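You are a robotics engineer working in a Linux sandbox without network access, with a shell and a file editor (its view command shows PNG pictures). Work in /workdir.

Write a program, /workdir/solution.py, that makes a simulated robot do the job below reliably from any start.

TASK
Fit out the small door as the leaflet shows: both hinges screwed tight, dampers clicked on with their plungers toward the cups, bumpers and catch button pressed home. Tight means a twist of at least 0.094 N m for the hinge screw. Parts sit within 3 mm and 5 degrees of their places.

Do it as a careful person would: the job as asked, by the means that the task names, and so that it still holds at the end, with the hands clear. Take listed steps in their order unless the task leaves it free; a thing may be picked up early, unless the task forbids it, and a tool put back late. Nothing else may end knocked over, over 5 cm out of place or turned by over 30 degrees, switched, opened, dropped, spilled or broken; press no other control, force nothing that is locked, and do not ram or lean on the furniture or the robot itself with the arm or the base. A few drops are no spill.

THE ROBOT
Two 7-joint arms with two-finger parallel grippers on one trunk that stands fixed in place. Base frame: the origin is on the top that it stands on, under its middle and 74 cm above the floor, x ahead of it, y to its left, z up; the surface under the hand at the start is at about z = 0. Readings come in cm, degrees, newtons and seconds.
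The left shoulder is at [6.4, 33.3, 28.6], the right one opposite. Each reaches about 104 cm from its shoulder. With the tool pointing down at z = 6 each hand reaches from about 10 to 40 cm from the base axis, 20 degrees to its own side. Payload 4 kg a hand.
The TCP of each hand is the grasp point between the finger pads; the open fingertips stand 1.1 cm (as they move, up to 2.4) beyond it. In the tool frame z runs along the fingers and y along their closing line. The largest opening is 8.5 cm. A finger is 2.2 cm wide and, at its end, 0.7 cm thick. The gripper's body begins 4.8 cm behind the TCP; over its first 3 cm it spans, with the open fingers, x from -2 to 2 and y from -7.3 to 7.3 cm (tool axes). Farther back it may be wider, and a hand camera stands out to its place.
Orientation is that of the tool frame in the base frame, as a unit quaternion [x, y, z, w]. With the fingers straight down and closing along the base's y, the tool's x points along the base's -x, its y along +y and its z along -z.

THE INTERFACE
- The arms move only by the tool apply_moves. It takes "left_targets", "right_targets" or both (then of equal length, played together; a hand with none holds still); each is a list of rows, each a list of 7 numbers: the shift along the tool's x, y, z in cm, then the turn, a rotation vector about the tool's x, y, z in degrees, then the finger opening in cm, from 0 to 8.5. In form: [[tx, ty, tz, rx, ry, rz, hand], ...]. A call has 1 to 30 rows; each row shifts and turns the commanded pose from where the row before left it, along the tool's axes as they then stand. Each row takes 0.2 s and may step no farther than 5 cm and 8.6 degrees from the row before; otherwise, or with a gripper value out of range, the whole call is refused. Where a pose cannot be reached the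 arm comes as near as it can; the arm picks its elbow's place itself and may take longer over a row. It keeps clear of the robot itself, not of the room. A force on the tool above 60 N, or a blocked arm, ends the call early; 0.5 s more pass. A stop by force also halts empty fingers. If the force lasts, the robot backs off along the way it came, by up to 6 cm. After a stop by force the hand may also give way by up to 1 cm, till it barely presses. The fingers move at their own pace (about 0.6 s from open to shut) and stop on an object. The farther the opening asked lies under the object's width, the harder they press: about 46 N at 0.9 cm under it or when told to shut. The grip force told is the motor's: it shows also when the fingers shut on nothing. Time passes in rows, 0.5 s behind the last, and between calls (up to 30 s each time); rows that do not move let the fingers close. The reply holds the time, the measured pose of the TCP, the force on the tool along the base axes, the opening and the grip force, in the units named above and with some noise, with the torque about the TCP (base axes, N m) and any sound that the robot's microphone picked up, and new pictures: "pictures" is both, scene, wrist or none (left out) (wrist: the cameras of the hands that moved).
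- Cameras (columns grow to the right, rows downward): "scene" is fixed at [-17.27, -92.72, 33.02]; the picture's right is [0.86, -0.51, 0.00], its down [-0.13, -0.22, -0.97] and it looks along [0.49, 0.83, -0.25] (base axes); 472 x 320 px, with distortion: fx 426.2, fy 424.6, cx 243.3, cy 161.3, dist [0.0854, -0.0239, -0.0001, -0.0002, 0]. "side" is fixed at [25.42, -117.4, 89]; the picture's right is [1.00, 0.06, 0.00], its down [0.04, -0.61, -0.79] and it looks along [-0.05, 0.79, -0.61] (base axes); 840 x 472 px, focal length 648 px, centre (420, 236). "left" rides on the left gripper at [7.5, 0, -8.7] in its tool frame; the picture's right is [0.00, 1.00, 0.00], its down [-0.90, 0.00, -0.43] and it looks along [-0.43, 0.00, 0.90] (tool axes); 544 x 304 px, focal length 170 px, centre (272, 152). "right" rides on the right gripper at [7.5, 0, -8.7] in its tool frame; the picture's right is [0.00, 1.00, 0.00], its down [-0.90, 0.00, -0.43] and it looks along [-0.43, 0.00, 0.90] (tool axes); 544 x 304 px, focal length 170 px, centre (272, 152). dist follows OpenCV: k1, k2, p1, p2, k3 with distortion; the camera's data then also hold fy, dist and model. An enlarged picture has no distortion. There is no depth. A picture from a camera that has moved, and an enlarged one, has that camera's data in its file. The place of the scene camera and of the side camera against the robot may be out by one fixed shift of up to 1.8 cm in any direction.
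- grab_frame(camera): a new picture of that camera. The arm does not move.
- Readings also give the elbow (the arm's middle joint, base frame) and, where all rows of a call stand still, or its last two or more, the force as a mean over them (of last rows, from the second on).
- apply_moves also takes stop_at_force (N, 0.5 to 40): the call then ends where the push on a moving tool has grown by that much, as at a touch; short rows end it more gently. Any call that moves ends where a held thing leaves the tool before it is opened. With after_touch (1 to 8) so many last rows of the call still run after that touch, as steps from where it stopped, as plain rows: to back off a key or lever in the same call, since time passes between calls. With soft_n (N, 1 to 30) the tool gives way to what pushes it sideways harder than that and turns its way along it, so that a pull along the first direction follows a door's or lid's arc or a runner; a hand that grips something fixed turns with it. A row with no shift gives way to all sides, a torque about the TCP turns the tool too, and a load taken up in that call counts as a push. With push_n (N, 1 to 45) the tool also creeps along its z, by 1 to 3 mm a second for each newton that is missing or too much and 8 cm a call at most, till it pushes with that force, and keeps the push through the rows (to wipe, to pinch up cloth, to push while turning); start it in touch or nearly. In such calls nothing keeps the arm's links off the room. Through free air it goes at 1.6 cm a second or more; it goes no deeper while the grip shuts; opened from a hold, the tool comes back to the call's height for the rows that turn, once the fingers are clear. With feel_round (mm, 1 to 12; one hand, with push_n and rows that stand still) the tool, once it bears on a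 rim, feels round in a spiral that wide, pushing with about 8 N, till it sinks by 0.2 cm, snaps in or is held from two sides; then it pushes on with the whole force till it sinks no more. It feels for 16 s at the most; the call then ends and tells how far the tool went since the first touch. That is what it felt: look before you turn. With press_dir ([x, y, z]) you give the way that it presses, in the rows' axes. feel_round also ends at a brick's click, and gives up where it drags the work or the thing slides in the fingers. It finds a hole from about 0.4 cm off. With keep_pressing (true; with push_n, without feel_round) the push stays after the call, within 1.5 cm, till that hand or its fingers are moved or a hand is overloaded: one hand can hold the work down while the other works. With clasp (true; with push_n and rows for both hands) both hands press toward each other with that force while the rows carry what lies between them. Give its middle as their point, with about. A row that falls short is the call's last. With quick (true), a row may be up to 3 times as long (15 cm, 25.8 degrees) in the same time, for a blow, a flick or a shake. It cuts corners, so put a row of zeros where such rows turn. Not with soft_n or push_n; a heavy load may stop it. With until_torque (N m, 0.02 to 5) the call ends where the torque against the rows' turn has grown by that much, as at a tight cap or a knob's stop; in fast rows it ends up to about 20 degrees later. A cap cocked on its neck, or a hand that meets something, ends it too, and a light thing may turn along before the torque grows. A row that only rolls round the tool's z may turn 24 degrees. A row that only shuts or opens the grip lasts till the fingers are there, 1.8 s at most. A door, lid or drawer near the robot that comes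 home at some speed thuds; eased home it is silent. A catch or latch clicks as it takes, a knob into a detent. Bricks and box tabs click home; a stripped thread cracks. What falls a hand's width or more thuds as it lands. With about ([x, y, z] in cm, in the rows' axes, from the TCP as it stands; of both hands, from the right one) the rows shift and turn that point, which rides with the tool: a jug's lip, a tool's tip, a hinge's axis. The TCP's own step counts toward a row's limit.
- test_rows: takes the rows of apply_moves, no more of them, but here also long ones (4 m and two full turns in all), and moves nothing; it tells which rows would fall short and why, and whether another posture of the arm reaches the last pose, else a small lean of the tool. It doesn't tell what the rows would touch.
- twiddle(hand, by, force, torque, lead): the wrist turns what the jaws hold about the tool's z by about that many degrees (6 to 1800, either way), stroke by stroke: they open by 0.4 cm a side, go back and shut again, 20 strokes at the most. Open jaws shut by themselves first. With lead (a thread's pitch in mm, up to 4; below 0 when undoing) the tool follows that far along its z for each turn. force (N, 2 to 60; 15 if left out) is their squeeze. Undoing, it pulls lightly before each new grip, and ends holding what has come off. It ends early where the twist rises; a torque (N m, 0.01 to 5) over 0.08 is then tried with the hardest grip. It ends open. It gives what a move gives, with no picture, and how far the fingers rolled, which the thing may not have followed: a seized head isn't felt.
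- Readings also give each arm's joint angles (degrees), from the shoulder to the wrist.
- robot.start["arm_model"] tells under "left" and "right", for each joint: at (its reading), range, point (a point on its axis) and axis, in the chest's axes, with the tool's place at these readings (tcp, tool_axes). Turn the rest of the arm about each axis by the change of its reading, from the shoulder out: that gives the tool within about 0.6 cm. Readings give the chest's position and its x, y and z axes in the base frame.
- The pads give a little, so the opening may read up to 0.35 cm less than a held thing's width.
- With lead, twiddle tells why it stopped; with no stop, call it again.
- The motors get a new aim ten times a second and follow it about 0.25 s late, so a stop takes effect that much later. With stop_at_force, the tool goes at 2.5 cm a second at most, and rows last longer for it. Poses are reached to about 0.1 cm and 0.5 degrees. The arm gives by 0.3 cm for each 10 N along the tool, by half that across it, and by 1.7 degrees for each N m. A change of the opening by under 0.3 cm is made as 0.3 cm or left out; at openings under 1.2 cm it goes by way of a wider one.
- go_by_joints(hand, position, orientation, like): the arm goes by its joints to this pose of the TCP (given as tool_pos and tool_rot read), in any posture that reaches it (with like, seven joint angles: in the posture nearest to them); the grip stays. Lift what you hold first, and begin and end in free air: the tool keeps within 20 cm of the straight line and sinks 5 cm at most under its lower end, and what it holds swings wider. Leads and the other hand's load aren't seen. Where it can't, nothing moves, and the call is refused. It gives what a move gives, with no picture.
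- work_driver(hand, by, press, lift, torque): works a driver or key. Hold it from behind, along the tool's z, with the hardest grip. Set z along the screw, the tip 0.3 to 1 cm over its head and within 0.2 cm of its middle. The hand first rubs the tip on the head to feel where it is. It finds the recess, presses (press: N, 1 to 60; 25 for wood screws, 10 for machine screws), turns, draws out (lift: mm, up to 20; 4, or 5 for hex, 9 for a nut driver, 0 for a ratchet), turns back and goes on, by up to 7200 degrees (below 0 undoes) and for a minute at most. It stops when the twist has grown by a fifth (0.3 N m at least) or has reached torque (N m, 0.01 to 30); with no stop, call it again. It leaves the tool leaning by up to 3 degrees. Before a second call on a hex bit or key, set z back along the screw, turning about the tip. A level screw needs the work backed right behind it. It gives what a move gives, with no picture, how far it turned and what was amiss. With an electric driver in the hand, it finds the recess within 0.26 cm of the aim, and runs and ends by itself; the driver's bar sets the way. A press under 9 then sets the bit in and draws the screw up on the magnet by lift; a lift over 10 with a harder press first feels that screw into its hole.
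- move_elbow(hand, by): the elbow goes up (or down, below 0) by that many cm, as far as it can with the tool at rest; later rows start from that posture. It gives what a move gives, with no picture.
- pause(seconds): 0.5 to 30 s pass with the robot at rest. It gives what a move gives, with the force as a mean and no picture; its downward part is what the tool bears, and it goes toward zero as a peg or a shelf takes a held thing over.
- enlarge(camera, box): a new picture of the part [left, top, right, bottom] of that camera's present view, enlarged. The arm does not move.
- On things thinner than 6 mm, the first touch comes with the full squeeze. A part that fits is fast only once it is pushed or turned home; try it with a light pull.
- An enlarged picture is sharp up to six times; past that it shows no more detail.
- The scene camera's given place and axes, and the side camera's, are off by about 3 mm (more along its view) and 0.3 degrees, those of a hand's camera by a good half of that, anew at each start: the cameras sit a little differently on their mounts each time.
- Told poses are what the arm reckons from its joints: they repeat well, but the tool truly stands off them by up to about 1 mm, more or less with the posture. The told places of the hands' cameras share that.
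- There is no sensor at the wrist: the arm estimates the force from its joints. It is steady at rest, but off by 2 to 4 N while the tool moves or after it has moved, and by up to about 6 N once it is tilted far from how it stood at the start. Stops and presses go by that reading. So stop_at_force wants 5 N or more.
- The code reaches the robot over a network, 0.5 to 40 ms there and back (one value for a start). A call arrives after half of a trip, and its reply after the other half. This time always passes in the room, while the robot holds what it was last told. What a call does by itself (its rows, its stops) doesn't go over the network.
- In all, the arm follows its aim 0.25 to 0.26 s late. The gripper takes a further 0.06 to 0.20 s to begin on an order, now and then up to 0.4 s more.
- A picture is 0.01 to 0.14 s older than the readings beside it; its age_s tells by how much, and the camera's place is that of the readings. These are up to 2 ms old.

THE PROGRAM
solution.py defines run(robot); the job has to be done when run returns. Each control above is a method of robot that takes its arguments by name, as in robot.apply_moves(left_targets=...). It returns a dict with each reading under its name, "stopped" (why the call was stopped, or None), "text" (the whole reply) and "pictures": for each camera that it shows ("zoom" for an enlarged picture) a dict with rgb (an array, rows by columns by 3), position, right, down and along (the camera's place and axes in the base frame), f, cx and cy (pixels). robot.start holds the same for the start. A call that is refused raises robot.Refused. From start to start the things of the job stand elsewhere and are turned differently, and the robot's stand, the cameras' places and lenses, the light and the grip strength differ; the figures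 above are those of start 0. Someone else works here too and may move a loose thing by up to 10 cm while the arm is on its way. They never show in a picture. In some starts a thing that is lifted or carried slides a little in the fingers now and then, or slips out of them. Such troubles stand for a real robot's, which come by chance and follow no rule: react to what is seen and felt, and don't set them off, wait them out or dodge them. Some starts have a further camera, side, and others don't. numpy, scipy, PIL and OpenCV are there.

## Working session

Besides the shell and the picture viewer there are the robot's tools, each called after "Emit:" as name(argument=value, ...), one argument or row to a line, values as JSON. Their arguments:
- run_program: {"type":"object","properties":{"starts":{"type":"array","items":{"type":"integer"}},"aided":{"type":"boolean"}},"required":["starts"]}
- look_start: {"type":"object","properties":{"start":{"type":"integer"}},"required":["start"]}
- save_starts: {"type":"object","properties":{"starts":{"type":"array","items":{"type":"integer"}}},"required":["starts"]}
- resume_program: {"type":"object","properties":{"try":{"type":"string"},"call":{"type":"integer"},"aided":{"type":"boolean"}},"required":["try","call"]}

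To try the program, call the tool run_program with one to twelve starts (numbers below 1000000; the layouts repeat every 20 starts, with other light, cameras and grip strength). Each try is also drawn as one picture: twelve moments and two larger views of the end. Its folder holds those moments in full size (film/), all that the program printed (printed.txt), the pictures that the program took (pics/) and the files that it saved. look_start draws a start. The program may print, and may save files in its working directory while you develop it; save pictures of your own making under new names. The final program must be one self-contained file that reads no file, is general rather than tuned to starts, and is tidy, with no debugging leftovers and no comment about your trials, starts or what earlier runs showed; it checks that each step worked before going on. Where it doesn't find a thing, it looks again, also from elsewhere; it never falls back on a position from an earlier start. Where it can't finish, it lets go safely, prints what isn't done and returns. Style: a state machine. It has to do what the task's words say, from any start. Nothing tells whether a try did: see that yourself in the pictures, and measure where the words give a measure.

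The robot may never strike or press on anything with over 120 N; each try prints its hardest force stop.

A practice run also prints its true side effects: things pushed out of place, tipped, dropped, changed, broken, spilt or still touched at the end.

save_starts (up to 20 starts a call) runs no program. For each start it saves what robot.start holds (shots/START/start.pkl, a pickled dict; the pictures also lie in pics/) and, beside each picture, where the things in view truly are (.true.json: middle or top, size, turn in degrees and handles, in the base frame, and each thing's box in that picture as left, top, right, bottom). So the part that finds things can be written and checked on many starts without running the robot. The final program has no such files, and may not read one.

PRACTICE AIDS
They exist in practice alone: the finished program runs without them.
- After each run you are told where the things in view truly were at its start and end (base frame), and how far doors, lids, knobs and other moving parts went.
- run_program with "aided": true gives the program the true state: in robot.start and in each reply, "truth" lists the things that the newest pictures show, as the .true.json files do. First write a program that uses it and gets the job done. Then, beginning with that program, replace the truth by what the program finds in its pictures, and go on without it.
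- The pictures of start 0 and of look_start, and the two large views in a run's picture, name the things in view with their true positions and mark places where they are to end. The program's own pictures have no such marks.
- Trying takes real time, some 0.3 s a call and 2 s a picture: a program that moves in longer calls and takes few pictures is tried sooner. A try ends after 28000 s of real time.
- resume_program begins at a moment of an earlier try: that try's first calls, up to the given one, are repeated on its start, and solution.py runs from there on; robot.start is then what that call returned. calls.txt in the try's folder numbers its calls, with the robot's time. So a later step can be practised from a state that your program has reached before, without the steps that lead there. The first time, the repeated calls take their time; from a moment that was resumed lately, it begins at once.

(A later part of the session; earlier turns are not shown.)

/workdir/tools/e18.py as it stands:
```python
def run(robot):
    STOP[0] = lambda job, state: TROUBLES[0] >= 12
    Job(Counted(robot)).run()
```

```bash
cd /workdir && cat src/k_handle.py
```

```text
# ----------------------------------------------------------------------------- handling things

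class Handler(Finder):
    """Picks things up, passes them from hand to hand and puts them down."""

    def __init__(self, robot):
        super().__init__(robot)
        self.in_vain = []       # the hands and tool poses of the tries that came to nothing

    def seatings(self, hand, grasp, seats, ground):
        """The tool poses (each with a cost) that bring a thing in a grasp to one of some seats, best first."""
        poses = [seat @ grasp.tool for seat in seats]
        spares = hand.access(poses, grasp.opening, ground)
        options = [(2.0 * max(0.0, 0.8 - spare) + hand.view_cost(hover(pose), seat.pos[None] + 0.3 * UP)
                    + 0.02 * hand.effort(hand.goal, pose), pose)
                   for seat, pose, spare in zip(seats, poses, spares) if spare > 0.1]
        return sorted(options, key=lambda option: option[0])

    def offers(self, taker, thing, grasp, seats):
        """Yields the grasps by which a hand can take a thing over from a grasp and bring it to one of some seats."""
        for side in (-1, 1):
            offer = thing.offered(side * grasp.tool.rot[:, 1])
            if self.seatings(taker, offer, seats, DOOR_TOP):
                yield offer

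    def doubt(self, hand, pose):
        """The cost of a tool pose for the tries near it that came to nothing."""
        return sum(1.0 + 4.0 * (who is hand and hand.effort(tried, pose) < 3.0)
                   for who, tried in self.in_vain if np.linalg.norm(tried.pos - pose.pos) < 2.5)

    def rated(self, thing, grasps):
        """The grasps that a hand can take (cost, hand, grasp), best first."""
        grasps = [grasp for grasp in grasps if thing.pose.at(grasp.tips)[:, 2].min() > thing.ground + 0.02]
        options, marks = [], thing.pose.at(0.8 * thing.solid.middles)
        for hand, opening in product(self.hands, {grasp.opening for grasp in grasps}):
            some = [grasp for grasp in grasps if grasp.opening == opening]
            poses = [thing.pose @ grasp.tool for grasp in some]
            for grasp, pose, spare in zip(some, poses, hand.access(poses, opening, thing.ground, [thing])):
                if spare > TOUCHING:
                    cost = 5.0 * grasp.use + grasp.cost + 16.0 * max(0.0, 0.3 - spare) + 0.5 * max(0.0, 1.5 - spare)
                    cost += 0.03 * np.linalg.norm(lean_and_yaw(pose.rot)[0]) + 0.02 * np.linalg.norm(pose.pos - hand.kin.shoulder)
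                    cost += hand.view_cost(hover(pose), marks) + 0.2 * max(0.0, -hand.side * pose.pos[1] - 22.0)
                    options.append((cost + self.doubt(hand, pose), hand, grasp))
        return sorted(options, key=lambda option: option[0])

    def ways_to_take(self, thing, seats):
        """Yields the ways (cost, hand, grasp) that bring a thing nearer to one of some seats, best first."""
        def useful(hand, grasp):
            if grasp.use == PASS:
                return any(self.offers(hand.other, thing, grasp, seats))
            return grasp.use == MOVE or self.seatings(hand, grasp, seats, DOOR_TOP)

        def sift(options):
            return ((cost, hand, grasp) for cost, hand, grasp in sorted(options, key=lambda way: way[0])
                    if useful(hand, grasp) and hand.allowed([thing.pose @ grasp.tool, hover(thing.pose @ grasp.tool)]))

        options = self.rated(thing, thing.grasps())
        yield from sift(way for way in options if way[0] < 16.0)
        yield from sift([way for way in options if way[0] >= 16.0] + self.rated(thing, thing.awkward_grasps()))
        yield from sift((cost + 20.0, hand, grasp.serving(MOVE)) for cost, hand, grasp in options)

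    def pick(self, hand, thing, grasp):
        """Takes a thing up."""
        self.in_vain.append((hand, thing.pose @ grasp.tool))
        self.use(hand).grip(grasp.opening)
        hand.go(hover(thing.pose @ grasp.tool).raised(thing.standoff))
        if thing.refit(hand.look(thing.pose.at(thing.solid.corners), 0.9), self.room) < thing.likeness:
            raise Lost(thing, thing.middle, "is not where it was")
        self.come_down(hand, thing, grasp)
        width = hand.grip(0.0)
        if not max(0.2, grasp.width - 0.7) < width < grasp.width + 0.6:
            hand.grip(grasp.opening)
            raise Lost(thing, thing.middle, "did not come between the fingers")
        if isinstance(thing, Part) and abs(width - grasp.width) > 0.2:
            grasp.use, grasp.width = MOVE, width
        grasp.tool = thing.pose.inverse() @ hand.pose.shifted(hand.goal.rot[:, 1] * hand.pose.local(thing.pose.at(grasp.point))[1])
        hand.held, hand.grasp = thing, grasp
        self.room.forget(thing)
        hand.line(hand.goal.raised(thing.lift), 0.3 * thing.lift, stop_at_force=25.0)
        hand.check_load()
        self.in_vain.pop()

    def come_down(self, hand, thing, grasp):
        """Brings the open fingers round a thing. Next to a wall they come down
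        a little away from it, and where they must nearly touch the ground they feel for it."""
        pose = thing.pose @ grasp.tool
        shifts = [np.zeros(3)] + [0.45 * unit(np.cross(UP, side * pose.rot[:, 1])) for side in (-1, 1)]
        shifts += [side * 0.15 * unit(pose.rot[:, 1] * (1, 1, 0)) for side in (-1, 1)]
        spares = hand.access([pose.shifted(shift) for shift in shifts], grasp.opening, thing.ground, [thing])
        aside = pose.shifted(shifts[np.argmax(spares) if 0.0 < np.max(spares) - 0.1 > spares[0] < 0.4 else 0])
        low = thing.pose.at(grasp.tips)[:, 2].min() - thing.ground < 0.15
        if thing.standoff:
            hand.move(hover(aside), 1.0)
        hand.move(aside.raised(1.0))
        hand.move(aside.raised(0.5), 0.25)
        short = hand.feel(aside, 0.3 if low else 0.0, firm=0.26)
        if short is not None and short > 0.3:
            raise Failed(f"the fingers can't get down to the {thing.name}")
        hand.line(Pose(np.r_[pose.pos[:2], hand.goal.pos[2]], pose.rot), 0.12, stop_at_force=7.0)

    def escapes(self, thing):
        """The straight shifts (cost, shift) that would bring a thing more into the open, best first."""
        others = boxes_of(self.room.bodies([thing, *self.room.up_to(thing.ground)]))

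        def beside(shift):
            return gaps(boxes_of([Body(thing.solid, thing.pose.shifted(shift))]), others, 2.0).min()

        def openness(shift):
            above = thing.middle + shift + np.outer((3.0, 8.0), UP)
            return beside(shift) + np.minimum(gaps(limbs(above, above + 0.1, 0.1), others, 6.0), (4.0, 6.0)).sum()

        least, now = min(beside(0.0), 0.0) - 0.15, openness(0.0)
        shifts = [length * level(way) for way in range(0, 360, 15) for length in (2.5, 4.0, 6.0)]
        shifts = [shift for shift in shifts if all(beside(share * shift) > least for share in np.linspace(0.1, 1.0, 8))
                  and ground_at(thing.middle + shift + 2.0 * unit(shift), self.room.grounds) >= thing.ground]
        options = [(now - openness(shift), shift) for shift in shifts]
        return sorted((option for option in options if option[0] < -0.7), key=lambda option: option[0] + 0.3 * np.linalg.norm(option[1]))

    @staticmethod
    def pushes(thing, way):
        """Yields the tool poses (cost, pose) from which the shut fingertips would push a thing along a way."""
        points, side = thing.pose.at(thing.solid.points), np.cross(UP, way)
        leans = [np.zeros(3)] + [angle * level(toward) for angle in (10.0, 20.0, 30.0, 45.0) for toward in range(0, 360, 45)]
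        for quarter, lean, aside in product(range(0, 360, 90), leans, (0.0, -0.5, 0.5, -1.0, 1.0)):
            rot = rot_z(heading(way)) @ from_vector(lean) @ aim(quarter)
            tips = SHUT_TIPS @ rot.T
            pos = ((points @ way).min() - 0.4 - (tips @ way).max()) * way + (thing.ground + 0.12 - tips[:, 2].min()) * UP
            start = Pose(pos + ((points.mean(0) - tips.mean(0)) @ side + aside) * side, rot)
            met = np.all(np.abs(start.shifted(1.6 * way).local(points) - (0.0, 0.0, 1.0)) < SHUT_TIPS.max(0) - (0.1, 0.1, 1.1), axis=1)
            if met.mean() > 0.08:
                yield 0.03 * np.linalg.norm(lean) + abs(aside), start

    def nudges(self, thing):
        """Yields the ways (hand, tool pose, shift) to push a thing more into the open, the best shift first."""
        for _, shift in self.escapes(thing):
            pushes, options = list(self.pushes(thing, unit(shift))), []
            for hand in self.hands:
                spares = hand.access([start for _, start in pushes], 0.0, thing.ground)
                options += [(cost + 8.0 * max(0.0, 0.5 - spare) + self.doubt(hand, start), hand, start)
                            for (cost, start), spare in zip(pushes, spares) if spare > 0.0]
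            for cost, hand, start in sorted(options, key=lambda option: option[0])[:60]:
                path = [start.shifted(share * shift) for share in np.linspace(0.0, 1.0, 6)]
                if cost < 9.0 and hand.access(path, 0.0, thing.ground, [thing]).min() > 0.0 and hand.allowed(path + [hover(start)]):
                    yield hand, start, shift

    def nudge(self, thing, hand, start, shift):
        """Pushes a thing along the ground with the shut fingertips."""
        self.in_vain.append((hand, start))
        self.use(hand).grip(0.0)
        hand.go(hover(start))
        hand.move(start.raised(1.0))
        if (hand.feel(start, 0.0) or 0.0) > 0.3:
            raise Failed(f"the fingers can't get down behind the {thing.name}")
        self.room.forget(thing)
        hand.line(hand.goal.shifted(shift), 0.3, stop_at_force=8.0)
        hand.line(hand.goal.shifted(-0.3 * unit(shift)).raised(0.1))
        hand.line(hover(hand.goal), 0.5, stop_at_force=12.0)

    def let_go(self, hand):
        """Opens the fingers and takes the hand up."""
        lift = hand.held.lift
        hand.grip(hand.grasp.opening)
        hand.held = hand.grasp = None
        hand.move(hand.goal.raised(lift))

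    def set_down(self, hand, seats):
        """Puts the load down on the door's free middle, turned so that it can be taken better."""
        thing, door = hand.held, self.things["door"].pose
        height = thing.pose.pos[2] - thing.pose.at(thing.whole.corners)[:, 2].min()
        spots = [door.at((x, y, height)) for x, y in [(0.0, -2.0), *product((-7.0, 0.0, 7.0), (1.0, 4.0))]]
        spots = [spot for spot in spots if all(np.linalg.norm(spot - other.pose.pos) > 5.0 for other in self.room.loose)]
        rests = [Pose(spot, rot_z(yaw) @ thing.pose.rot) for spot in spots for yaw in range(0, 360, 30)]
        options = self.seatings(hand, hand.grasp, rests, DOOR_TOP)
        options.sort(key=lambda option: option[0] + 0.1 * np.linalg.norm(option[1].pos[:2] - (33.0, 0.0)))

        def laid(pose):
            twin = copy(thing)
            twin.pose, twin.ground = pose @ hand.grasp.tool.inverse(), DOOR_TOP
            return twin

        def helps(pose):
            return next(self.ways_to_take(laid(pose), seats), (99.0,))[0] < 10.0

        poses = [pose for _, pose in options[:24]]
        for pose in chain(filter(helps, poses), poses):
            if hand.travel(pose.raised(thing.lift - 0.6)):
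                hand.check_load()
                hand.feel(pose, 1.0, step=0.2)
                thing = laid(pose)
                self.let_go(hand)
                return thing
        raise Stuck(f"there is no room to put the {thing.name} down")

    def meetings(self, giver, seats):
        """Yields the ways to pass a part over, best first: the giver's pose, the taker's
        pose for a first look and for taking it, and the taker's grasp."""
        taker, offers = giver.other, list(self.offers(giver.other, giver.held, giver.grasp, seats))
        rots = [rot_z(yaw) @ rot_y(tilt) @ rot_z(roll) for yaw in range(0, 360, 30)
                for tilt in (35.0, 50.0, 65.0, 90.0) for roll in range(0, 360, 30)]
        rots = [rot for rot in rots if (rot @ giver.grasp.tool.rot)[2, 2] < 0.1 and rot[1, 2] * taker.side > -0.1]
        for places in (product((26.0, 33.0), (-8.0, 4.0), (11.0, 20.0)), product((33.0, 40.0), (-8.0, 4.0), (28.0, 36.0))):
            options = []
            for place, offer in product(places, offers):
                gives, takes = ([Pose(place, rot) @ grasp.tool for rot in rots] for grasp in (giver.grasp, offer))
                costs = giver.strain(gives) + taker.strain(takes) + taker.strain([take.backed(4.0) for take in takes])
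                options += [(cost + 0.1 * place[2] + 0.03 * giver.effort(giver.goal, give), give, take, offer)
                            for cost, give, take in zip(costs, gives, takes) if cost < 50.0]
            for _, give, take, offer in sorted(options, key=lambda option: option[0])[:300]:
                boxes = giver.outline([give], giver.gap, giver.load)[0]
                aside = take.backed(3.0).shifted(4.5 * take.rot[:, 1] * np.sign(take.rot[:, 1] @ give.rot[:, 2] + 1e-6))
                if (giver.spare([give, give.backed(4.0)], alone=True).min() > 1.5
                        and taker.spare([take, take.backed(4.0), aside], offer.opening, alone=True).min() > 1.5
                        and gaps(taker.outline([take.backed(3.0)], offer.opening, None)[0], boxes, 3.0).min() > 1.5):
                    yield give, aside, take, offer

    def pass_over(self, giver, seats):
        """Passes a part that is held from below to the other hand, which takes it from above."""
        taker, part = giver.other, giver.held
        for give, aside, take, offer in islice(self.meetings(giver, seats), 24):
            self.use(giver)
            taker.grip(offer.opening)
            if giver.travel(give) and taker.travel(aside):
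                break
        else:
            raise Stuck("the hands find no place to meet")
        guess = giver.pose @ giver.load.pose
        views = [taker.look(guess.pos, 2.0)]
        taker.move(take.backed(3.0), 1.5)
        views.append(taker.look(guess.pos, 2.0))
        giver.reply = taker.reply
        giver.check_load()
        seen, score = fit_offered(part, guess, views, Body(fingers(round(giver.gap, 1)), giver.pose))
        if score < FAINT:
            raise Failed(f"the {part.name} is not where the {giver.name} hand should hold it")
        take = seen @ offer.tool
        taker.move(take.backed(0.9))
        taker.feel(take, 0.0, take.rot[:, 2])
        if abs(taker.grip(0.0) - offer.width) > 0.2:
            taker.grip(offer.opening)
            taker.move(taker.goal.backed(3.0))
            raise Failed(f"the {taker.name} hand missed the {part.name}")
        giver.grip(giver.grasp.opening + 0.3)
        taker.held, taker.grasp, giver.held, giver.grasp = part, offer, None, None
        part.pose = Pose(part.pose.pos)
        giver.move(giver.goal.backed(4.0), 1.0)
        giver.park()
```

```bash
cd /workdir && tail -20 solution.py | head -8 && ls runs | tail -12
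```

```text
trace(Screwer, 'tap_driver'); trace(Fitter, 'dropped_in'); trace(Handler, 'nudge', pre=True)
def run(robot):
    now = robot.start; best = (9e9, None, 0)
    for line in open('/workdir/tools/resume.txt'):
        d, more = line.split()
        for row in open(f'/workdir/runs/{d}/ck.txt'):
            v = row.split(); x = np.array(v[1:], float)
            e = np.linalg.norm(x[1:] - np.r_[now['left_tool_pos'], now['right_tool_pos']]) + 0.3 * abs(x[0] - now['t'])
037_start80
037_start86
037_start91
037_start94
038_start102
038_start103
038_start105
038_start107
038_start86
038_start91
039_start91
040_start91
```

Emit:
resume_program(
  try="038_start91",
  call=703,
)

```text
start 91: the program ran to its end; ended at 1108 s after 201 calls; force stops 0; side effects: none; picture: runs/041_start91/film.png
truly, at the start (base frame, cm): small door middle [29.8, 0.5, 1.0], turned -83.0 degrees; soft-close hinge middle [31.7, 33.7, 2.4], turned -85.0 degrees; soft-close hinge middle [32.4, 25.3, 2.4], turned -85.0 degrees; clip-on damper middle [21.7, 32.8, 3.7], turned -85.0 degrees; clip-on damper middle [22.5, 24.4, 3.7], turned -85.0 degrees; hinge screw middle [17.8, -40.7, 0.3], turned -153.0 degrees; hinge screw middle [11.4, -40.7, 0.3], turned -147.0 degrees; hinge screw middle [14.0, -24.7, 0.3], turned 112.0 degrees; push-in bumper middle [27.4, -18.4, 0.6], turned 30.0 degrees; push-in bumper middle [20.5, -37.2, 0.6], turned 157.0 degrees; catch button middle [29.8, -23.4, 0.8], turned -174.0 degrees; cross screwdriver middle [34.7, -31.9, 10.1], turned -88.0 degrees; electric cross screwdriver middle [34.2, -23.4, 15.9], turned -88.0 degrees; door leaflet middle [55.1, -1.9, 13.3], turned -90.0 degrees; way bar (green end pushed in: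 it drives in; red: o middle [33.8, -23.4, 10.8], slid to 0.5 (shut -0.5, open 0.5); electric cross screwdriver shaft middle [34.3, -23.3, 5.5], turned to 0.0 degrees (shut 0.0, open 360.0)
truly, at the end (base frame, cm): small door middle [29.7, 0.3, 1.0], turned -82.0 degrees; soft-close hinge middle [19.4, -9.7, 2.1], turned -82.0 degrees; soft-close hinge middle [17.0, 7.1, 2.1], turned -82.0 degrees; clip-on damper middle [21.7, 32.8, 3.7], turned -85.0 degrees; clip-on damper middle [22.5, 24.4, 3.7], turned -85.0 degrees; hinge screw middle [20.9, 5.2, 2.7], turned -176.0 degrees; hinge screw middle [23.2, -11.6, 2.8], turned -133.0 degrees; push-in bumper middle [27.4, -18.4, 0.6], turned 30.0 degrees; push-in bumper middle [20.5, -37.2, 0.6], turned 157.0 degrees; catch button middle [29.8, -23.4, 0.8], turned -174.0 degrees; electric cross screwdriver shaft middle [34.3, -23.3, 5.5], turned to 0.0 degrees (shut 0.0, open 360.0); way bar (green end pushed in: it drives in; red: o middle [33.8, -23.4, 10.8], slid to 0.5 (shut -0.5, open 0.5); screw board middle [21.0, -27.5, 1.1], turned -90.0 degrees; electric cross screwdriver middle [34.2, -23.4, 15.9], turned -88.0 degrees; tool block middle [34.5, -27.5, 3.5], turned -88.0 degrees; cross screwdriver middle [34.7, -31.9, 10.1], turned -88.0 degrees
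truly, parts that move: way bar (green end pushed in: it drives in; red: o slides from -5 (shut) to 5 (open) mm: 5 at the start, 5 to 5 on the way, 5 at the end; electric cross screwdriver shaft turns from 0 (shut) to 360 (open) degrees: 0 at the start, 0 to 0 on the way, 0 at the end
pick: the left hand met something
pick: the screw did not come between the fingers
nudge: the fingers can't get down behind the screw
Not done: screw 1, screw 2, screw 3, screw 4, damper 1, damper 2, bumper 1, bumper 2, catch button 1
```

```bash
cd /workdir && W=190 tools/lg 041_start91 | cut -c1-190 | head -120
```

```text
[703 881s] RESUME (np.float64(0.017320508075688405), '/workdir/runs/038_start91/ck_0703.pkl', 1)
[703 881s] STATE PICK screw 4
[704 881s] SHORT [26.02 55.98 33.05] -> [ 13.13 -31.81 2.68] [ 0. 20. -0.] 180.0 [ -9.8 -1.8 38.7 103.6 1. 77.7 3.2] 1 left hand would fall short: row 1 (row 1: the arm would meet the other 
[705 881s] SHORT [26.02 55.98 33.05] -> [ 13.81 -31.81 5.86] [ 0. 20. -0.] 180.0 [ -9.8 -1.8 38.7 103.6 1. 77.7 3.2] 1 left hand would fall short: row 1 (row 1: the arm would meet the robot'
[706 881s] SHORT [26.02 55.98 33.05] -> [ 13.61 -31.84 2.69] [ 0. 20. -0.] 180.0 [ -9.8 -1.8 38.7 103.6 1. 77.7 3.2] 1 left hand would fall short: row 1 (row 1: the arm would meet the other 
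[707 881s] > pick (left screw80@[ 12.74 -32.34 0.48]y75.3t80.0 Mw1.7c3.0) lean [ 0. 20. -0.] yaw 180 spare [0.8]
[715 898s] = refit (screw80@[ 12.74 -32.34 0.48]y75.3t80.0 v0715 .) -> 0.79
[716 899s] TROUBLE the left hand met something
[716 899s] STATE PICK screw 4
[717 899s] SHORT [ 13.98 -31.84 5.29] -> [ 13.5 -31.83 2.69] [ 0. 20. -0.] 180.0 [ 66.5 67.7 -23. 45.4 1.7 73.7 -77.1] 1 left hand would fall short: row 1 (row 1: the arm would meet the robo
[718 899s] SHORT [ 13.98 -31.84 5.29] -> [ 13.01 -31.8 2.68] [ 0. 20. -0.] 180.0 [ 66.5 67.7 -23. 45.4 1.7 73.7 -77.1] 1 left hand would fall short: row 1 (row 1: the arm would meet the robo
[721 899s] SHORT [ 13.98 -31.84 5.29] -> [ 12.75 -29.73 2.73] [-5.18 19.32 0. ] -165.00000000000003 [ 66.5 67.7 -23. 45.4 1.7 73.7 -77.1] 1 left hand would fall short: row 1 (row 1: the arm 
[722 899s] SHORT [ 13.98 -31.84 5.29] -> [ 12.75 -29.73 2.73] [-5.18 19.32 0. ] -165.00000000000003 [ 66.5 67.7 -23. 45.4 1.7 73.7 -77.1] 1 left hand would fall short: row 1 (row 1: the arm 
[722 899s] > pick (left screw80@[ 12.63 -32.33 0.48]y75.0t80.0 Mw1.8c3.0) lean [ 0. 30. -0.] yaw 180 spare [0.44]
[727 908s] = refit (screw80@[ 12.63 -32.33 0.48]y75.0t80.0 v0727 .) -> 0.83
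[735 915s] feel left [ 13.48 -31.93 2.68] -> 0.03 | (-0,-7,6;1) (-0,3,6;1) (3,1,20;4) (5,-3,33;6) (6,-4,-1;2)
[737 917s] grip left 0.0 [ 1.5 -1.4 7.1]
[738 918s] TROUBLE the screw did not come between the fingers
[738 918s] STATE SEEK screw 4
[752 940s] = identify_small ((v0745 v0752) [ 12.86 -31.59 0. ] .) -> screw80@[ 12.62 -31.83 0.48]y53.5t80.0
[752 940s] STATE FIND screw 4
[752 940s] STATE PICK screw 4
[753 940s] SHORT [26.04 55.95 33.02] -> [ 13.31 -31.83 2.89] [-2.86 21.29 0. ] -151.41284045141398 [-37.5 -0.6 11.5 102.9 0.1 77.8 3.9] 1 left hand would fall short: row 1 (row 1: the arm wo
[755 940s] SHORT [26.04 55.95 33.02] -> [ 12.86 -29.48 2.73] [-10. 17.32 0. ] -150.0 [-37.5 -0.6 11.5 102.9 0.1 77.8 3.9] 1 left hand would fall short: row 1 (row 1: the arm would meet the o
[756 940s] SHORT [26.04 55.95 33.02] -> [ 13.11 -29.92 2.73] [-10. 17.32 0. ] -150.0 [-37.5 -0.6 11.5 102.9 0.1 77.8 3.9] 1 left hand would fall short: row 1 (row 1: the arm would meet the o
[757 940s] SHORT [26.04 55.95 33.02] -> [ 13.36 -30.35 2.73] [-10. 17.32 0. ] -150.0 [-37.5 -0.6 11.5 102.9 0.1 77.8 3.9] 1 left hand would fall short: row 1 (row 1: the arm would meet the o
[758 940s] SHORT [26.04 55.95 33.02] -> [ 13.61 -30.78 2.73] [-10. 17.32 0. ] -150.0 [-37.5 -0.6 11.5 102.9 0.1 77.8 3.9] 1 left hand would fall short: row 1 (row 1: the arm would meet the o
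[759 940s] SHORT [26.04 55.95 33.02] -> [ 13.86 -31.21 2.73] [-10. 17.32 0. ] -150.0 [-37.5 -0.6 11.5 102.9 0.1 77.8 3.9] 1 left hand would fall short: row 1 (row 1: the arm would meet the o
[760 940s] SHORT [26.04 55.95 33.02] -> [ 14.11 -31.65 2.73] [-10. 17.32 0. ] -150.0 [-37.5 -0.6 11.5 102.9 0.1 77.8 3.9] 1 left hand would fall short: row 1 (row 1: the arm would meet the o
[761 940s] SHORT [26.04 55.95 33.02] -> [ 13.45 -29.14 5.91] [-10. 17.32 0. ] -150.0 [-37.5 -0.6 11.5 102.9 0.1 77.8 3.9] 1 left hand would fall short: row 1 (row 1: the arm would meet the o
[761 940s] STATE NUDGE screw 4
[761 940s] > nudge (screw80@[ 12.62 -31.83 0.48]y53.5t80.0 left [ 12.86 -29.48 2.73]y30.0t160.0 [ 1.25 -2.17 0. ])
[765 955s] grip left 0.0 [ 0. -2.3 2.2]
[770 964s] feel left [ 12.86 -29.48 2.73] -> 1.48 | (3,15,35;1) (2,13,38;0)
[770 964s] TROUBLE the fingers can't get down behind the screw
[770 964s] STATE PICK screw 4
[771 964s] SHORT [ 12.86 -29.48 4.23] -> [ 13.26 -32.03 2.9 ] [ 2.74 21.3 -0. ] -166.41284045141398 [ 57.6 60.3 -35. 71.8 14.2 48.3 -114.2] 1 left hand would fall short: row 1 (row 1: the ar
[772 964s] SHORT [ 12.86 -29.48 4.23] -> [ 13.8 -31.42 2.66] [ 0. 15. -0.] 180.0 [ 57.6 60.3 -35. 71.8 14.2 48.3 -114.2] 1 left hand would fall short: row 1 (row 1: the arm would meet the ro
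[773 964s] SHORT [ 12.86 -29.48 4.23] -> [ 13.55 -31.41 2.69] [ 0. 20. -0.] 180.0 [ 57.6 60.3 -35. 71.8 14.2 48.3 -114.2] 1 left hand would fall short: row 1 (row 1: the arm would meet the r
[774 964s] SHORT [ 12.86 -29.48 4.23] -> [ 13.6 -31.61 2.68] [ 5.18 19.32 -0. ] 165.0 [ 57.6 60.3 -35. 71.8 14.2 48.3 -114.2] 1 left hand would fall short: row 1 (row 1: the arm would meet t
[775 964s] SHORT [ 12.86 -29.48 4.23] -> [ 13.31 -31.83 2.89] [-2.86 21.29 0. ] -151.41284045141398 [ 57.6 60.3 -35. 71.8 14.2 48.3 -114.2] 1 left hand would fall short: row 1 (row 1: the ar
[776 964s] SHORT [ 12.86 -29.48 4.23] -> [ 13.31 -31.12 2.89] [-2.74 21.3 0. ] 166.41284045141398 [ 57.6 60.3 -35. 71.8 14.2 48.3 -114.2] 1 left hand would fall short: row 1 (row 1: the arm 
[777 964s] SHORT [ 12.86 -29.48 4.23] -> [ 13.48 -31.29 2.69] [-5.18 19.32 0. ] -165.0 [ 57.6 60.3 -35. 71.8 14.2 48.3 -114.2] 1 left hand would fall short: row 1 (row 1: the arm would meet 
[778 964s] SHORT [ 12.86 -29.48 4.23] -> [ 13.33 -31.42 2.66] [ 0. 15. -0.] 180.0 [ 57.6 60.3 -35. 71.8 14.2 48.3 -114.2] 1 left hand would fall short: row 1 (row 1: the arm would meet the r
[779 964s] SHORT [ 12.86 -29.48 4.23] -> [ 12.75 -31.53 2.95] [-8.16 19.87 0. ] -178.58715954858602 [ 57.6 60.3 -35. 71.8 14.2 48.3 -114.2] 1 left hand would fall short: row 1 (row 1: the ar
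[780 964s] SHORT [ 12.86 -29.48 4.23] -> [ 13.1 -31.71 2.69] [-5.18 19.32 0. ] -165.0 [ 57.6 60.3 -35. 71.8 14.2 48.3 -114.2] 1 left hand would fall short: row 1 (row 1: the arm would meet t
[781 964s] SHORT [ 12.86 -29.48 4.23] -> [ 12.65 -31.85 2.69] [ 0. 20. -0.] 180.0 [ 57.6 60.3 -35. 71.8 14.2 48.3 -114.2] 1 left hand would fall short: row 1 (row 1: the arm would meet the r
[783 964s] > pick (left screw80@[ 12.62 -31.83 0.48]y53.5t80.0 Mw0.8c4.9) lean [ 0. 31. -0.] yaw -167 spare [-0.02]
[789 974s] = refit (screw80@[ 12.62 -31.83 0.48]y53.5t80.0 v0789 .) -> 0.74
[794 979s] feel left [ 13.58 -31.97 2.88] -> None | (5,-1,-0;1) (1,1,-0;1) (2,-2,8;3)
[796 982s] grip left 0.94 [-0.7 0. 3.1]
[797 983s] lifted gap 0.94
[797 983s] STATE SET_DOWN screw 4
[808 1014s] feel left [28.33 0.48 4.79] -> -0.06 | (-6,-3,-7;1) (-3,-2,-8;2) (-5,-1,-5;3) (-5,-1,15;7) (-5,-1,-2;5)
[810 1016s] STATE SEEK screw 4
[818 1022s] = identify_small ((v0814 v0818) [27.56 0.78 1.9 ] .) -> screw80@[27.72 0.26 2.38]y108.0t80.0
[818 1022s] STATE FIND screw 4
[818 1022s] STATE PICK screw 4
[818 1022s] > pick (left screw80@[27.72 0.26 2.38]y108.0t80.0 Pw0.5c-0.1) lean [-0. -0. 0.] yaw 108 spare [2.]
[823 1029s] = refit (screw80@[27.72 0.26 2.38]y108.0t80.0 v0823 .) -> 0.69
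[830 1036s] feel left [27.14 1.94 4.32] -> 0.08 | (-2,2,2;1) (2,1,4;1) (4,-2,9;4) (4,-2,23;7) (2,-0,-1;2)
[832 1038s] grip left 0.35 [-0.3 -0.9 1.2]
[833 1039s] lifted gap 0.35
[833 1039s] STATE PASS_OVER screw 4
[844 1053s] = fit_offered (screw80@[27.71 0.22 2.38]y108.5t80.0 [32.99 3.98 11.07]y66.1t64.9 (v0841 v0844) .) -> ([33.1 3.93 11.1 ]y68.2t63.0 0.30)
[852 1060s] feel right [33.93 2.51 11.94] -> None | (-2,-0,0;-4) (4,-2,7;-3) (-0,-1,1;-3) (5,0,9;-2) (1,-11,5;-2)
[853 1061s] grip right 0.88 [ 0.9 -3.2 -2.1]
[858 1070s] STATE FIT screw 4
[864 1076s] = fit_seated_hinge (v0864 [22.79 -9.13 2.15]y-173.3t0.0 ) -> ([22.78 -9.2 2.15]y-173.2t0.0 0.31)
[873 1084s] feel right [ 26.54 -11.17 5.2 ] -> 0.22 | (-1,-1,1;-1) (-1,-0,-2;-0) (0,-0,13;3) (0,-0,28;6) (0,-0,-2;-0)
[878 1087s] = held (v0878) shift [-0.09 -0.02 0.22] turn [0.1 0.83 0.02] score 0.73
[887 1094s] feel right [ 23.15 -11.68 5.42] -> None | (0,-0,6;-0) (1,1,4;-1) (-1,2,7;-0) (-2,5,7;-1) (-1,2,8;-0)
[887 1094s] = sink -> [ 23.15 -11.68 5.42]y-43.4t179.2
[890 1097s] feel right [ 23.15 -11.68 5.57] -> None | (-1,2,-7;-1) (-1,2,-10;-1) (-2,4,-3;-1)
[890 1097s] = tug (right) -> False
[897 1102s] feel right [ 23.15 -11.68 5.42] -> None | (-7,-1,-2;-1) (0,-1,-2;0) (2,2,-5;-1) (2,-0,-5;0) (2,-0,8;3)
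[897 1102s] = sink -> [ 23.15 -11.68 5.42]y-43.4t179.2
[899 1104s] feel right [ 23.27 -11.68 5.42] -> None | (-10,-0,8;6)
[902 1106s] feel right [ 23.27 -11.68 5.57] -> 0.27 | (-9,-0,-7;4) (5,-3,-17;0) (5,-3,2;7)
[902 1106s] = tug (right) -> True
```

View /workdir/runs/041_start91/film.png

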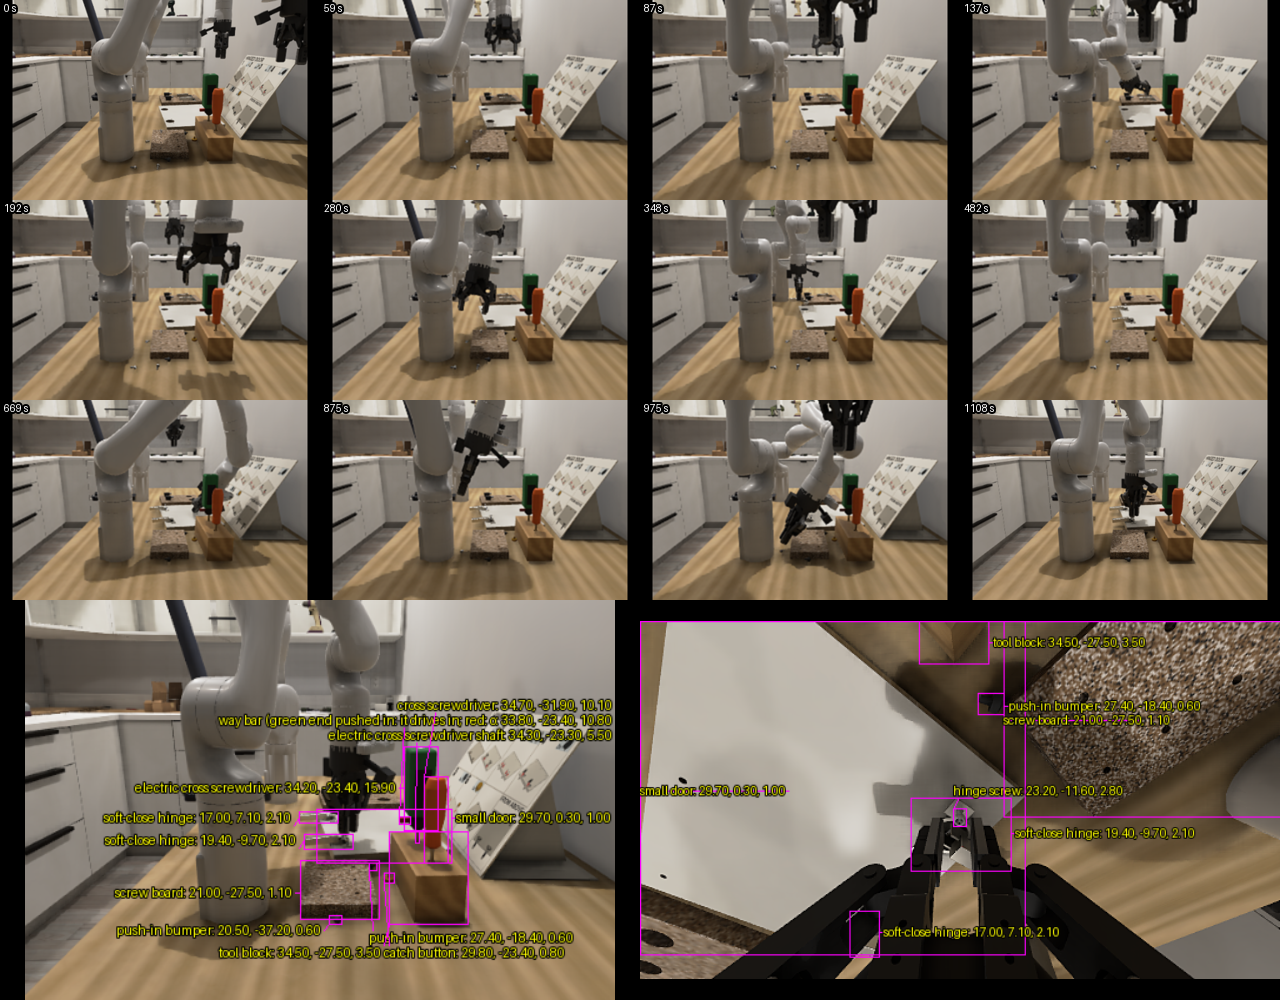

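```bash
cd /workdir && cat > tools/resume.txt <<'EOF'
038_start91 1
038_start103 1
038_start102 2
038_start107 30
EOF
```

```text
(no output)
```

Emit:
resume_program(
  try="038_start107",
  call=1099,
)

```text
start 107: the program ran to its end; ended at 1517 s after 306 calls; force stops 0; side effects: fit tools power is still touched; picture: runs/042_start107/film.png
truly, at the start (base frame, cm): small door middle [37.6, 1.4, 1.0], turned -93.0 degrees; soft-close hinge middle [37.8, 34.3, 2.4], turned -89.0 degrees; soft-close hinge middle [37.9, 25.9, 2.4], turned -89.0 degrees; clip-on damper middle [27.8, 34.1, 3.7], turned -89.0 degrees; clip-on damper middle [27.9, 25.7, 3.7], turned -89.0 degrees; hinge screw middle [21.6, -38.7, 0.3], turned 109.0 degrees; hinge screw middle [16.8, -30.2, 0.3], turned -29.0 degrees; hinge screw middle [25.7, -38.2, 0.3], turned -84.0 degrees; hinge screw middle [16.3, -23.7, 0.3], turned -154.0 degrees; push-in bumper middle [28.0, -37.1, 0.6], turned -15.0 degrees; push-in bumper middle [24.4, -17.6, 0.6], turned -136.0 degrees; catch button middle [28.8, -32.5, 2.3], turned -90.0 degrees; electric cross screwdriver middle [42.1, -22.8, 15.9], turned -101.0 degrees; cross screwdriver middle [40.6, -31.2, 10.1], turned -101.0 degrees; way bar (green end pushed in: it drives in; red: o middle [41.7, -22.7, 10.8], slid to 0.5 (shut -0.5, open 0.5); electric cross screwdriver shaft middle [42.2, -22.8, 5.5], turned to 0.0 degrees (shut 0.0, open 360.0)
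truly, at the end (base frame, cm): small door middle [37.2, 2.0, 1.0], turned -93.0 degrees; soft-close hinge middle [25.2, -5.6, 2.0], turned -102.0 degrees; soft-close hinge middle [25.9, 10.9, 2.1], turned -91.0 degrees; clip-on damper middle [27.8, 34.1, 3.7], turned -89.0 degrees; clip-on damper middle [27.9, 25.7, 3.7], turned -89.0 degrees; hinge screw middle [29.3, 8.4, 2.6], turned 128.0 degrees; hinge screw middle [32.6, -4.2, 2.2], turned 127.0 degrees; hinge screw middle [26.6, -9.7, 2.2], turned 70.0 degrees; hinge screw middle [19.8, -19.8, 0.3], turned -158.0 degrees; push-in bumper middle [28.0, -37.1, 0.6], turned -15.0 degrees; push-in bumper middle [24.4, -17.6, 0.6], turned -136.0 degrees; catch button middle [28.8, -32.5, 2.3], turned -90.0 degrees; electric cross screwdriver middle [28.7, -7.8, 24.9], turned -91.0 degrees; way bar (green end pushed in: it drives in; red: o middle [28.2, -7.8, 19.8], slid to 0.5 (shut -0.5, open 0.5); electric cross screwdriver shaft middle [28.7, -7.8, 14.5], turned to -3732.0 degrees (shut 0.0, open 360.0); cross screwdriver middle [40.6, -31.2, 10.1], turned -101.0 degrees
truly, parts that move: way bar (green end pushed in: it drives in; red: o slides from -5 (shut) to 5 (open) mm: 5 at the start, 5 to 5 on the way, 5 at the end; electric cross screwdriver shaft turns from 0 (shut) to 360 (open) degrees: 0 at the start, -3732 to 0 on the way, -3732 at the end
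drive: the place of screw 3 is not to be seen
drive: the place of screw 3 is not to be seen
drive: the place of screw 3 is not to be seen
drive: the place of screw 3 is not to be seen
drive: the place of screw 3 is not to be seen
drive: the place of screw 3 is not to be seen
drive: the place of screw 3 is not to be seen
drive: the place of screw 3 is not to be seen
Not done: screw 3, screw 4, damper 1, damper 2, bumper 1, bumper 2, catch button 1
```

```bash
cd /workdir && W=190 tools/lg 042_start107 | cut -c1-200 | head -60; echo ------; W=190 tools/lg 038_start107 | grep -n "TROUBLE\|STATE" | cut -c1-150 | tail -50
```

```text
[1099 1338s] RESUME (np.float64(1.438642696793801), '/workdir/runs/038_start107/ck_1099.pkl', 30)
[1099 1338s] STATE DRIVE screw 3
[1101 1340s] HELD right [29.68 7.69 25.08] -> [34.61 -4.55 25.58] at [34.32 -3.37 26.26] [1.39 3.45] None [51.7 17.6 4.8 94. 1.4 70.4 39.6] [ 0.5 -0.4 -3.4]
[1112 1348s] feel right [34.61 -4.55 21.58] -> 0.01 | (-3,-0,3;-3) (1,-8,2;-3) (7,-2,7;-1) (8,-2,21;2) (6,-3,-1;-3)
[1113 1349s] = tap_driver (screw 3 .) -> 0.01
[1116 1351s] = find_bit (v1116 [ 0.18 0.11 19.69]) -> [ 0.46 0.01 19.69]
[1122 1354s] = fit_seated_hinge (v1122 [29.07 -6.86 2.15]y178.9t0.0 ) -> ([28.68 -6.34 2.15]y167.3t0.0 0.31)
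[1128 1356s] = fit_seated_hinge (v1128 [29.07 -6.86 2.15]y178.9t0.0 ) -> ([28.91 -6.33 2.15]y167.9t0.0 0.19)
[1133 1359s] = fit_door (v1133 [37.62 1.25 1.9 ]y-92.9t0.0 ) -> [37.2 1.94 1.9 ]y-92.6t0.0
[1138 1362s] = fit_seated_hinge (v1138 [28.68 -6.21 2.15]y179.2t0.0 ) -> ([28.86 -6.04 2.15]y168.2t0.0 0.12)
[1138 1362s] TROUBLE the place of screw 3 is not to be seen
[1138 1362s] STATE DRIVE screw 3
[1150 1370s] feel right [34.22 -3.88 21.59] -> 0.02 | (1,5,6;-4) (3,-6,4;-4) (3,-5,8;-3) (5,-3,22;2) (3,-5,-2;-3)
[1151 1371s] = tap_driver (screw 3 .) -> 0.02
[1154 1373s] = find_bit (v1154 [ 0.46 0.01 19.7 ]) -> [ 0.46 -0.01 19.7 ]
[1160 1376s] = fit_seated_hinge (v1160 [28.68 -6.21 2.15]y179.2t0.0 ) -> ([28.69 -6.29 2.15]y167.7t0.0 0.24)
[1166 1378s] = fit_seated_hinge (v1166 [28.68 -6.21 2.15]y179.2t0.0 ) -> ([28.74 -6.28 2.15]y167.7t0.0 0.25)
[1171 1382s] = fit_door (v1171 [37.2 1.94 1.9 ]y-92.6t0.0 ) -> [37.2 1.88 1.9 ]y-92.6t0.0
[1176 1384s] = fit_seated_hinge (v1176 [28.68 -6.27 2.15]y179.2t0.0 ) -> ([28.71 -6.33 2.15]y166.8t0.0 0.31)
[1176 1384s] TROUBLE the place of screw 3 is not to be seen
[1176 1384s] STATE DRIVE screw 3
[1187 1392s] feel right [34.21 -3.93 21.61] -> 0.22 | (1,3,6;-4) (-0,-1,0;-4) (-0,2,13;-2) (1,3,28;2) (-1,-5,3;-4)
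[1188 1393s] = tap_driver (screw 3 .) -> 0.22
[1191 1395s] = find_bit (v1191 [ 0.47 -0.01 19.92]) -> [ 0.57 0.03 19.92]
[1197 1398s] = fit_seated_hinge (v1197 [28.68 -6.27 2.15]y179.2t0.0 ) -> ([28.77 -6.28 2.15]y167.7t0.0 0.27)
[1203 1400s] = fit_seated_hinge (v1203 [28.68 -6.27 2.15]y179.2t0.0 ) -> ([28.86 -6.26 2.15]y168.2t0.0 0.20)
[1208 1403s] = fit_door (v1208 [37.2 1.88 1.9 ]y-92.6t0.0 ) -> [37.2 1.9 1.9]y-92.6t0.0
[1213 1405s] = fit_seated_hinge (v1213 [28.68 -6.25 2.15]y179.2t0.0 ) -> ([28.68 -6.33 2.15]y167.6t0.0 0.31)
[1213 1405s] TROUBLE the place of screw 3 is not to be seen
[1213 1405s] STATE DRIVE screw 3
[1226 1415s] feel right [34.22 -3.91 21.83] -> -0.01 | (3,-2,3;-3) (-6,-2,3;-3) (-1,-2,19;-0) (3,3,34;4) (0,0,4;-4)
[1227 1416s] = tap_driver (screw 3 .) -> -0.01
[1230 1418s] = find_bit (v1230 [ 0.57 0.03 19.91]) -> [ 0.57 0.05 19.91]
[1236 1421s] = fit_seated_hinge (v1236 [28.68 -6.25 2.15]y179.2t0.0 ) -> ([28.87 -6.31 2.15]y167.8t0.0 0.21)
[1242 1423s] = fit_seated_hinge (v1242 [28.68 -6.25 2.15]y179.2t0.0 ) -> ([28.76 -6.26 2.15]y167.8t0.0 0.24)
[1247 1426s] = fit_door (v1247 [37.2 1.9 1.9]y-92.6t0.0 ) -> [37.2 1.9 1.9]y-92.6t0.0
[1252 1428s] = fit_seated_hinge (v1252 [28.68 -6.25 2.15]y179.2t0.0 ) -> ([28.7 -6.29 2.15]y167.8t0.0 0.33)
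[1252 1428s] TROUBLE the place of screw 3 is not to be seen
[1252 1428s] STATE DRIVE screw 3
[1265 1438s] feel right [34.21 -3.91 21.82] -> -0.01 | (2,6,4;-4) (-0,3,9;-4) (1,1,10;-2) (2,3,24;1) (-9,-4,0;-5)
[1266 1439s] = tap_driver (screw 3 .) -> -0.01
[1269 1441s] = find_bit (v1269 [ 0.57 0.05 19.9 ]) -> [ 0.57 0.05 19.9 ]
[1275 1444s] = fit_seated_hinge (v1275 [28.68 -6.25 2.15]y179.2t0.0 ) -> ([28.75 -6.29 2.15]y168.0t0.0 0.28)
[1281 1446s] = fit_seated_hinge (v1281 [28.68 -6.25 2.15]y179.2t0.0 ) -> ([28.73 -6.34 2.15]y166.9t0.0 0.30)
[1286 1449s] = fit_door (v1286 [37.2 1.9 1.9]y-92.6t0.0 ) -> [37.2 1.89 1.9 ]y-92.6t0.0
[1291 1451s] = fit_seated_hinge (v1291 [28.68 -6.25 2.15]y179.2t0.0 ) -> ([28.92 -6.21 2.15]y169.3t0.0 0.17)
[1291 1451s] TROUBLE the place of screw 3 is not to be seen
[1291 1451s] STATE DRIVE screw 3
[1303 1460s] feel right [34.22 -3.92 21.81] -> 0.01 | (-3,3,4;-4) (3,-6,5;-5) (6,-2,7;-4) (8,-0,21;1) (6,-3,-2;-4)
[1304 1461s] = tap_driver (screw 3 .) -> 0.01
[1307 1463s] = find_bit (v1307 [ 0.57 0.05 19.91]) -> [ 0.55 0.05 19.91]
[1313 1465s] = fit_seated_hinge (v1313 [28.68 -6.25 2.15]y179.2t0.0 ) -> ([28.69 -6.27 2.15]y167.8t0.0 0.28)
[1319 1467s] = fit_seated_hinge (v1319 [28.68 -6.25 2.15]y179.2t0.0 ) -> ([28.74 -6.29 2.15]y167.6t0.0 0.24)
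[1324 1470s] = fit_door (v1324 [37.2 1.89 1.9 ]y-92.6t0.0 ) -> [37.2 1.9 1.9]y-92.6t0.0
[1329 1473s] = fit_seated_hinge (v1329 [28.68 -6.24 2.15]y179.1t0.0 ) -> ([28.74 -6.3 2.15]y166.9t0.0 0.30)
[1329 1473s] TROUBLE the place of screw 3 is not to be seen
[1329 1473s] STATE DRIVE screw 3
[1341 1481s] feel right [34.22 -3.91 21.82] -> -0.01 | (-2,2,1;-3) (-3,-0,6;-4) (-3,1,6;-3) (-1,2,21;2) (-2,-8,-2;-3)
[1342 1482s] = tap_driver (screw 3 .) -> -0.01
[1345 1484s] = find_bit (v1345 [ 0.55 0.05 19.9 ]) -> [ 0.57 -0.03 19.9 ]
------
72:[411 511s] STATE SET_DOWN screw 1
74:[424 522s] STATE SEEK screw 1
76:[433 530s] STATE FIND screw 1
77:[433 530s] STATE PICK screw 1
82:[454 558s] TROUBLE the screw did not come between the fingers
83:[454 558s] STATE SEEK screw 1
85:[465 572s] STATE FIND screw 1
86:[465 572s] STATE PICK screw 1
92:[481 589s] STATE PASS_OVER screw 1
96:[508 638s] STATE FIT screw 1
104:[545 666s] STATE PICK screw 2
110:[566 704s] STATE SET_DOWN screw 2
112:[581 722s] STATE SEEK screw 2
114:[593 748s] STATE FIND screw 2
115:[593 748s] STATE PICK screw 2
121:[611 767s] STATE PASS_OVER screw 2
125:[638 810s] STATE FIT screw 2
151:[739 886s] STATE PICK screw 3
157:[757 914s] STATE SET_DOWN screw 3
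159:[771 928s] STATE SEEK screw 3
161:[780 939s] STATE FIND screw 3
162:[780 939s] STATE PICK screw 3
168:[799 974s] STATE PASS_OVER screw 3
172:[826 1024s] STATE FIT screw 3
190:[890 1074s] STATE PICK screw 4
196:[904 1093s] STATE SET_DOWN screw 4
198:[918 1107s] STATE SEEK screw 4
200:[929 1126s] STATE FIND screw 4
201:[929 1126s] STATE PICK screw 4
207:[948 1161s] STATE PASS_OVER screw 4
211:[971 1194s] STATE FIT screw 4
230:[1039 1243s] STATE TAKE_DRIVER screw 1
236:[1053 1265s] STATE DRIVE screw 1
244:[1076 1302s] STATE DRIVE screw 2
252:[1099 1338s] STATE DRIVE screw 3
260:[1122 1373s] TROUBLE screw 3 is not tight
261:[1122 1373s] STATE DRIVE screw 3
272:[1145 1443s] TROUBLE screw 3 is not tight
273:[1145 1443s] STATE DRIVE screw 3
284:[1168 1492s] TROUBLE screw 3 is not tight
285:[1168 1492s] STATE DRIVE screw 3
296:[1191 1528s] TROUBLE screw 3 is not tight
297:[1191 1528s] STATE DRIVE screw 3
308:[1214 1563s] TROUBLE screw 3 is not tight
309:[1214 1563s] STATE DRIVE screw 3
320:[1237 1604s] TROUBLE screw 3 is not tight
321:[1237 1604s] STATE DRIVE screw 3
331:[1261 1656s] TROUBLE screw 3 is not tight
332:[1261 1656s] STATE DRIVE screw 3
338:[1288 1669s] TROUBLE the place of screw 3 is not to be seen
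```

View /workdir/runs/042_start107/film.png

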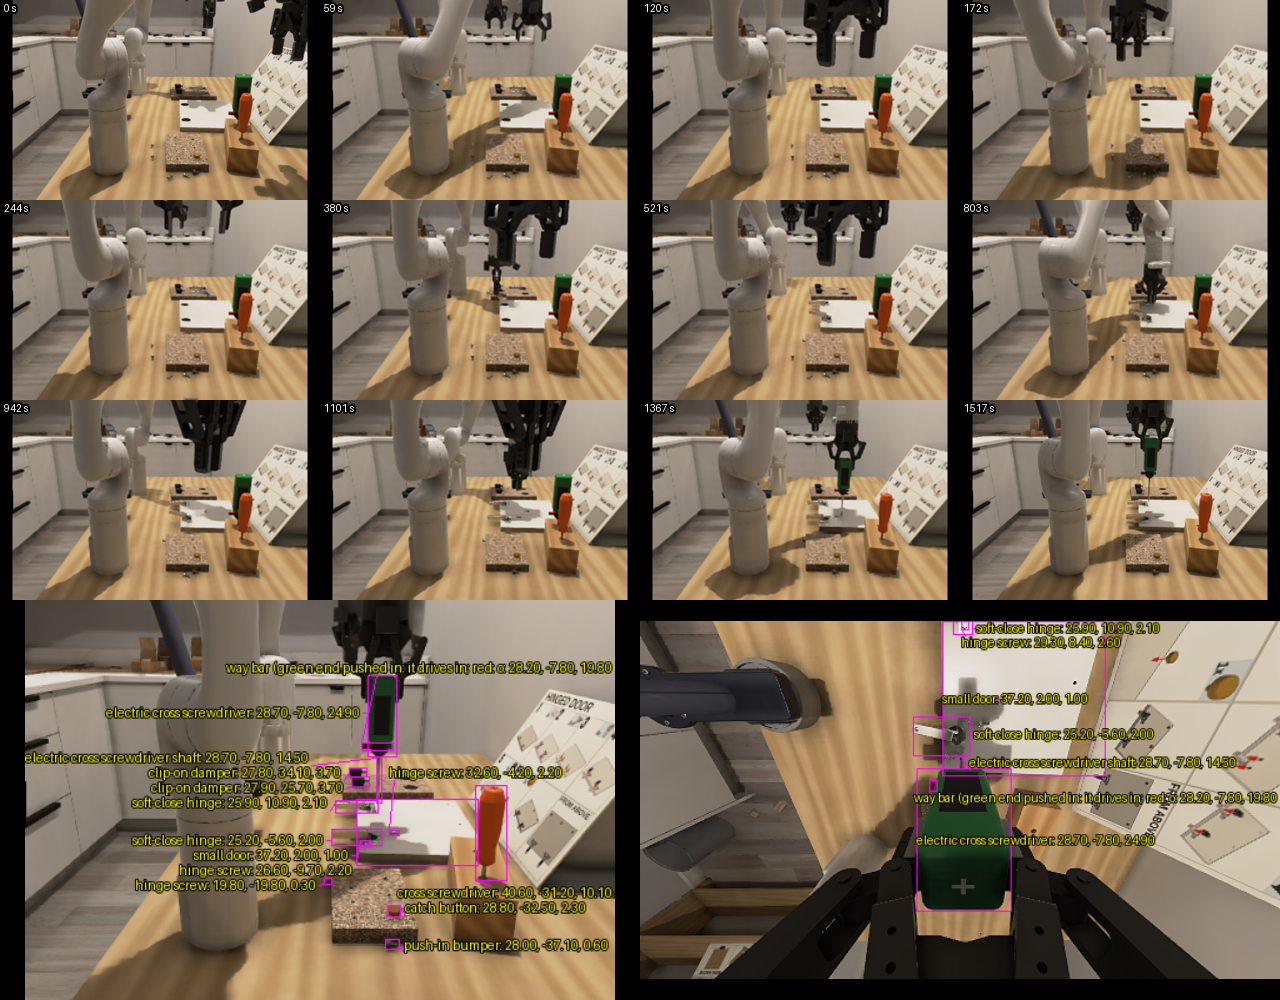

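```bash
cd /workdir && tools/mk tools/e18.py
```

```text
(no output)
```

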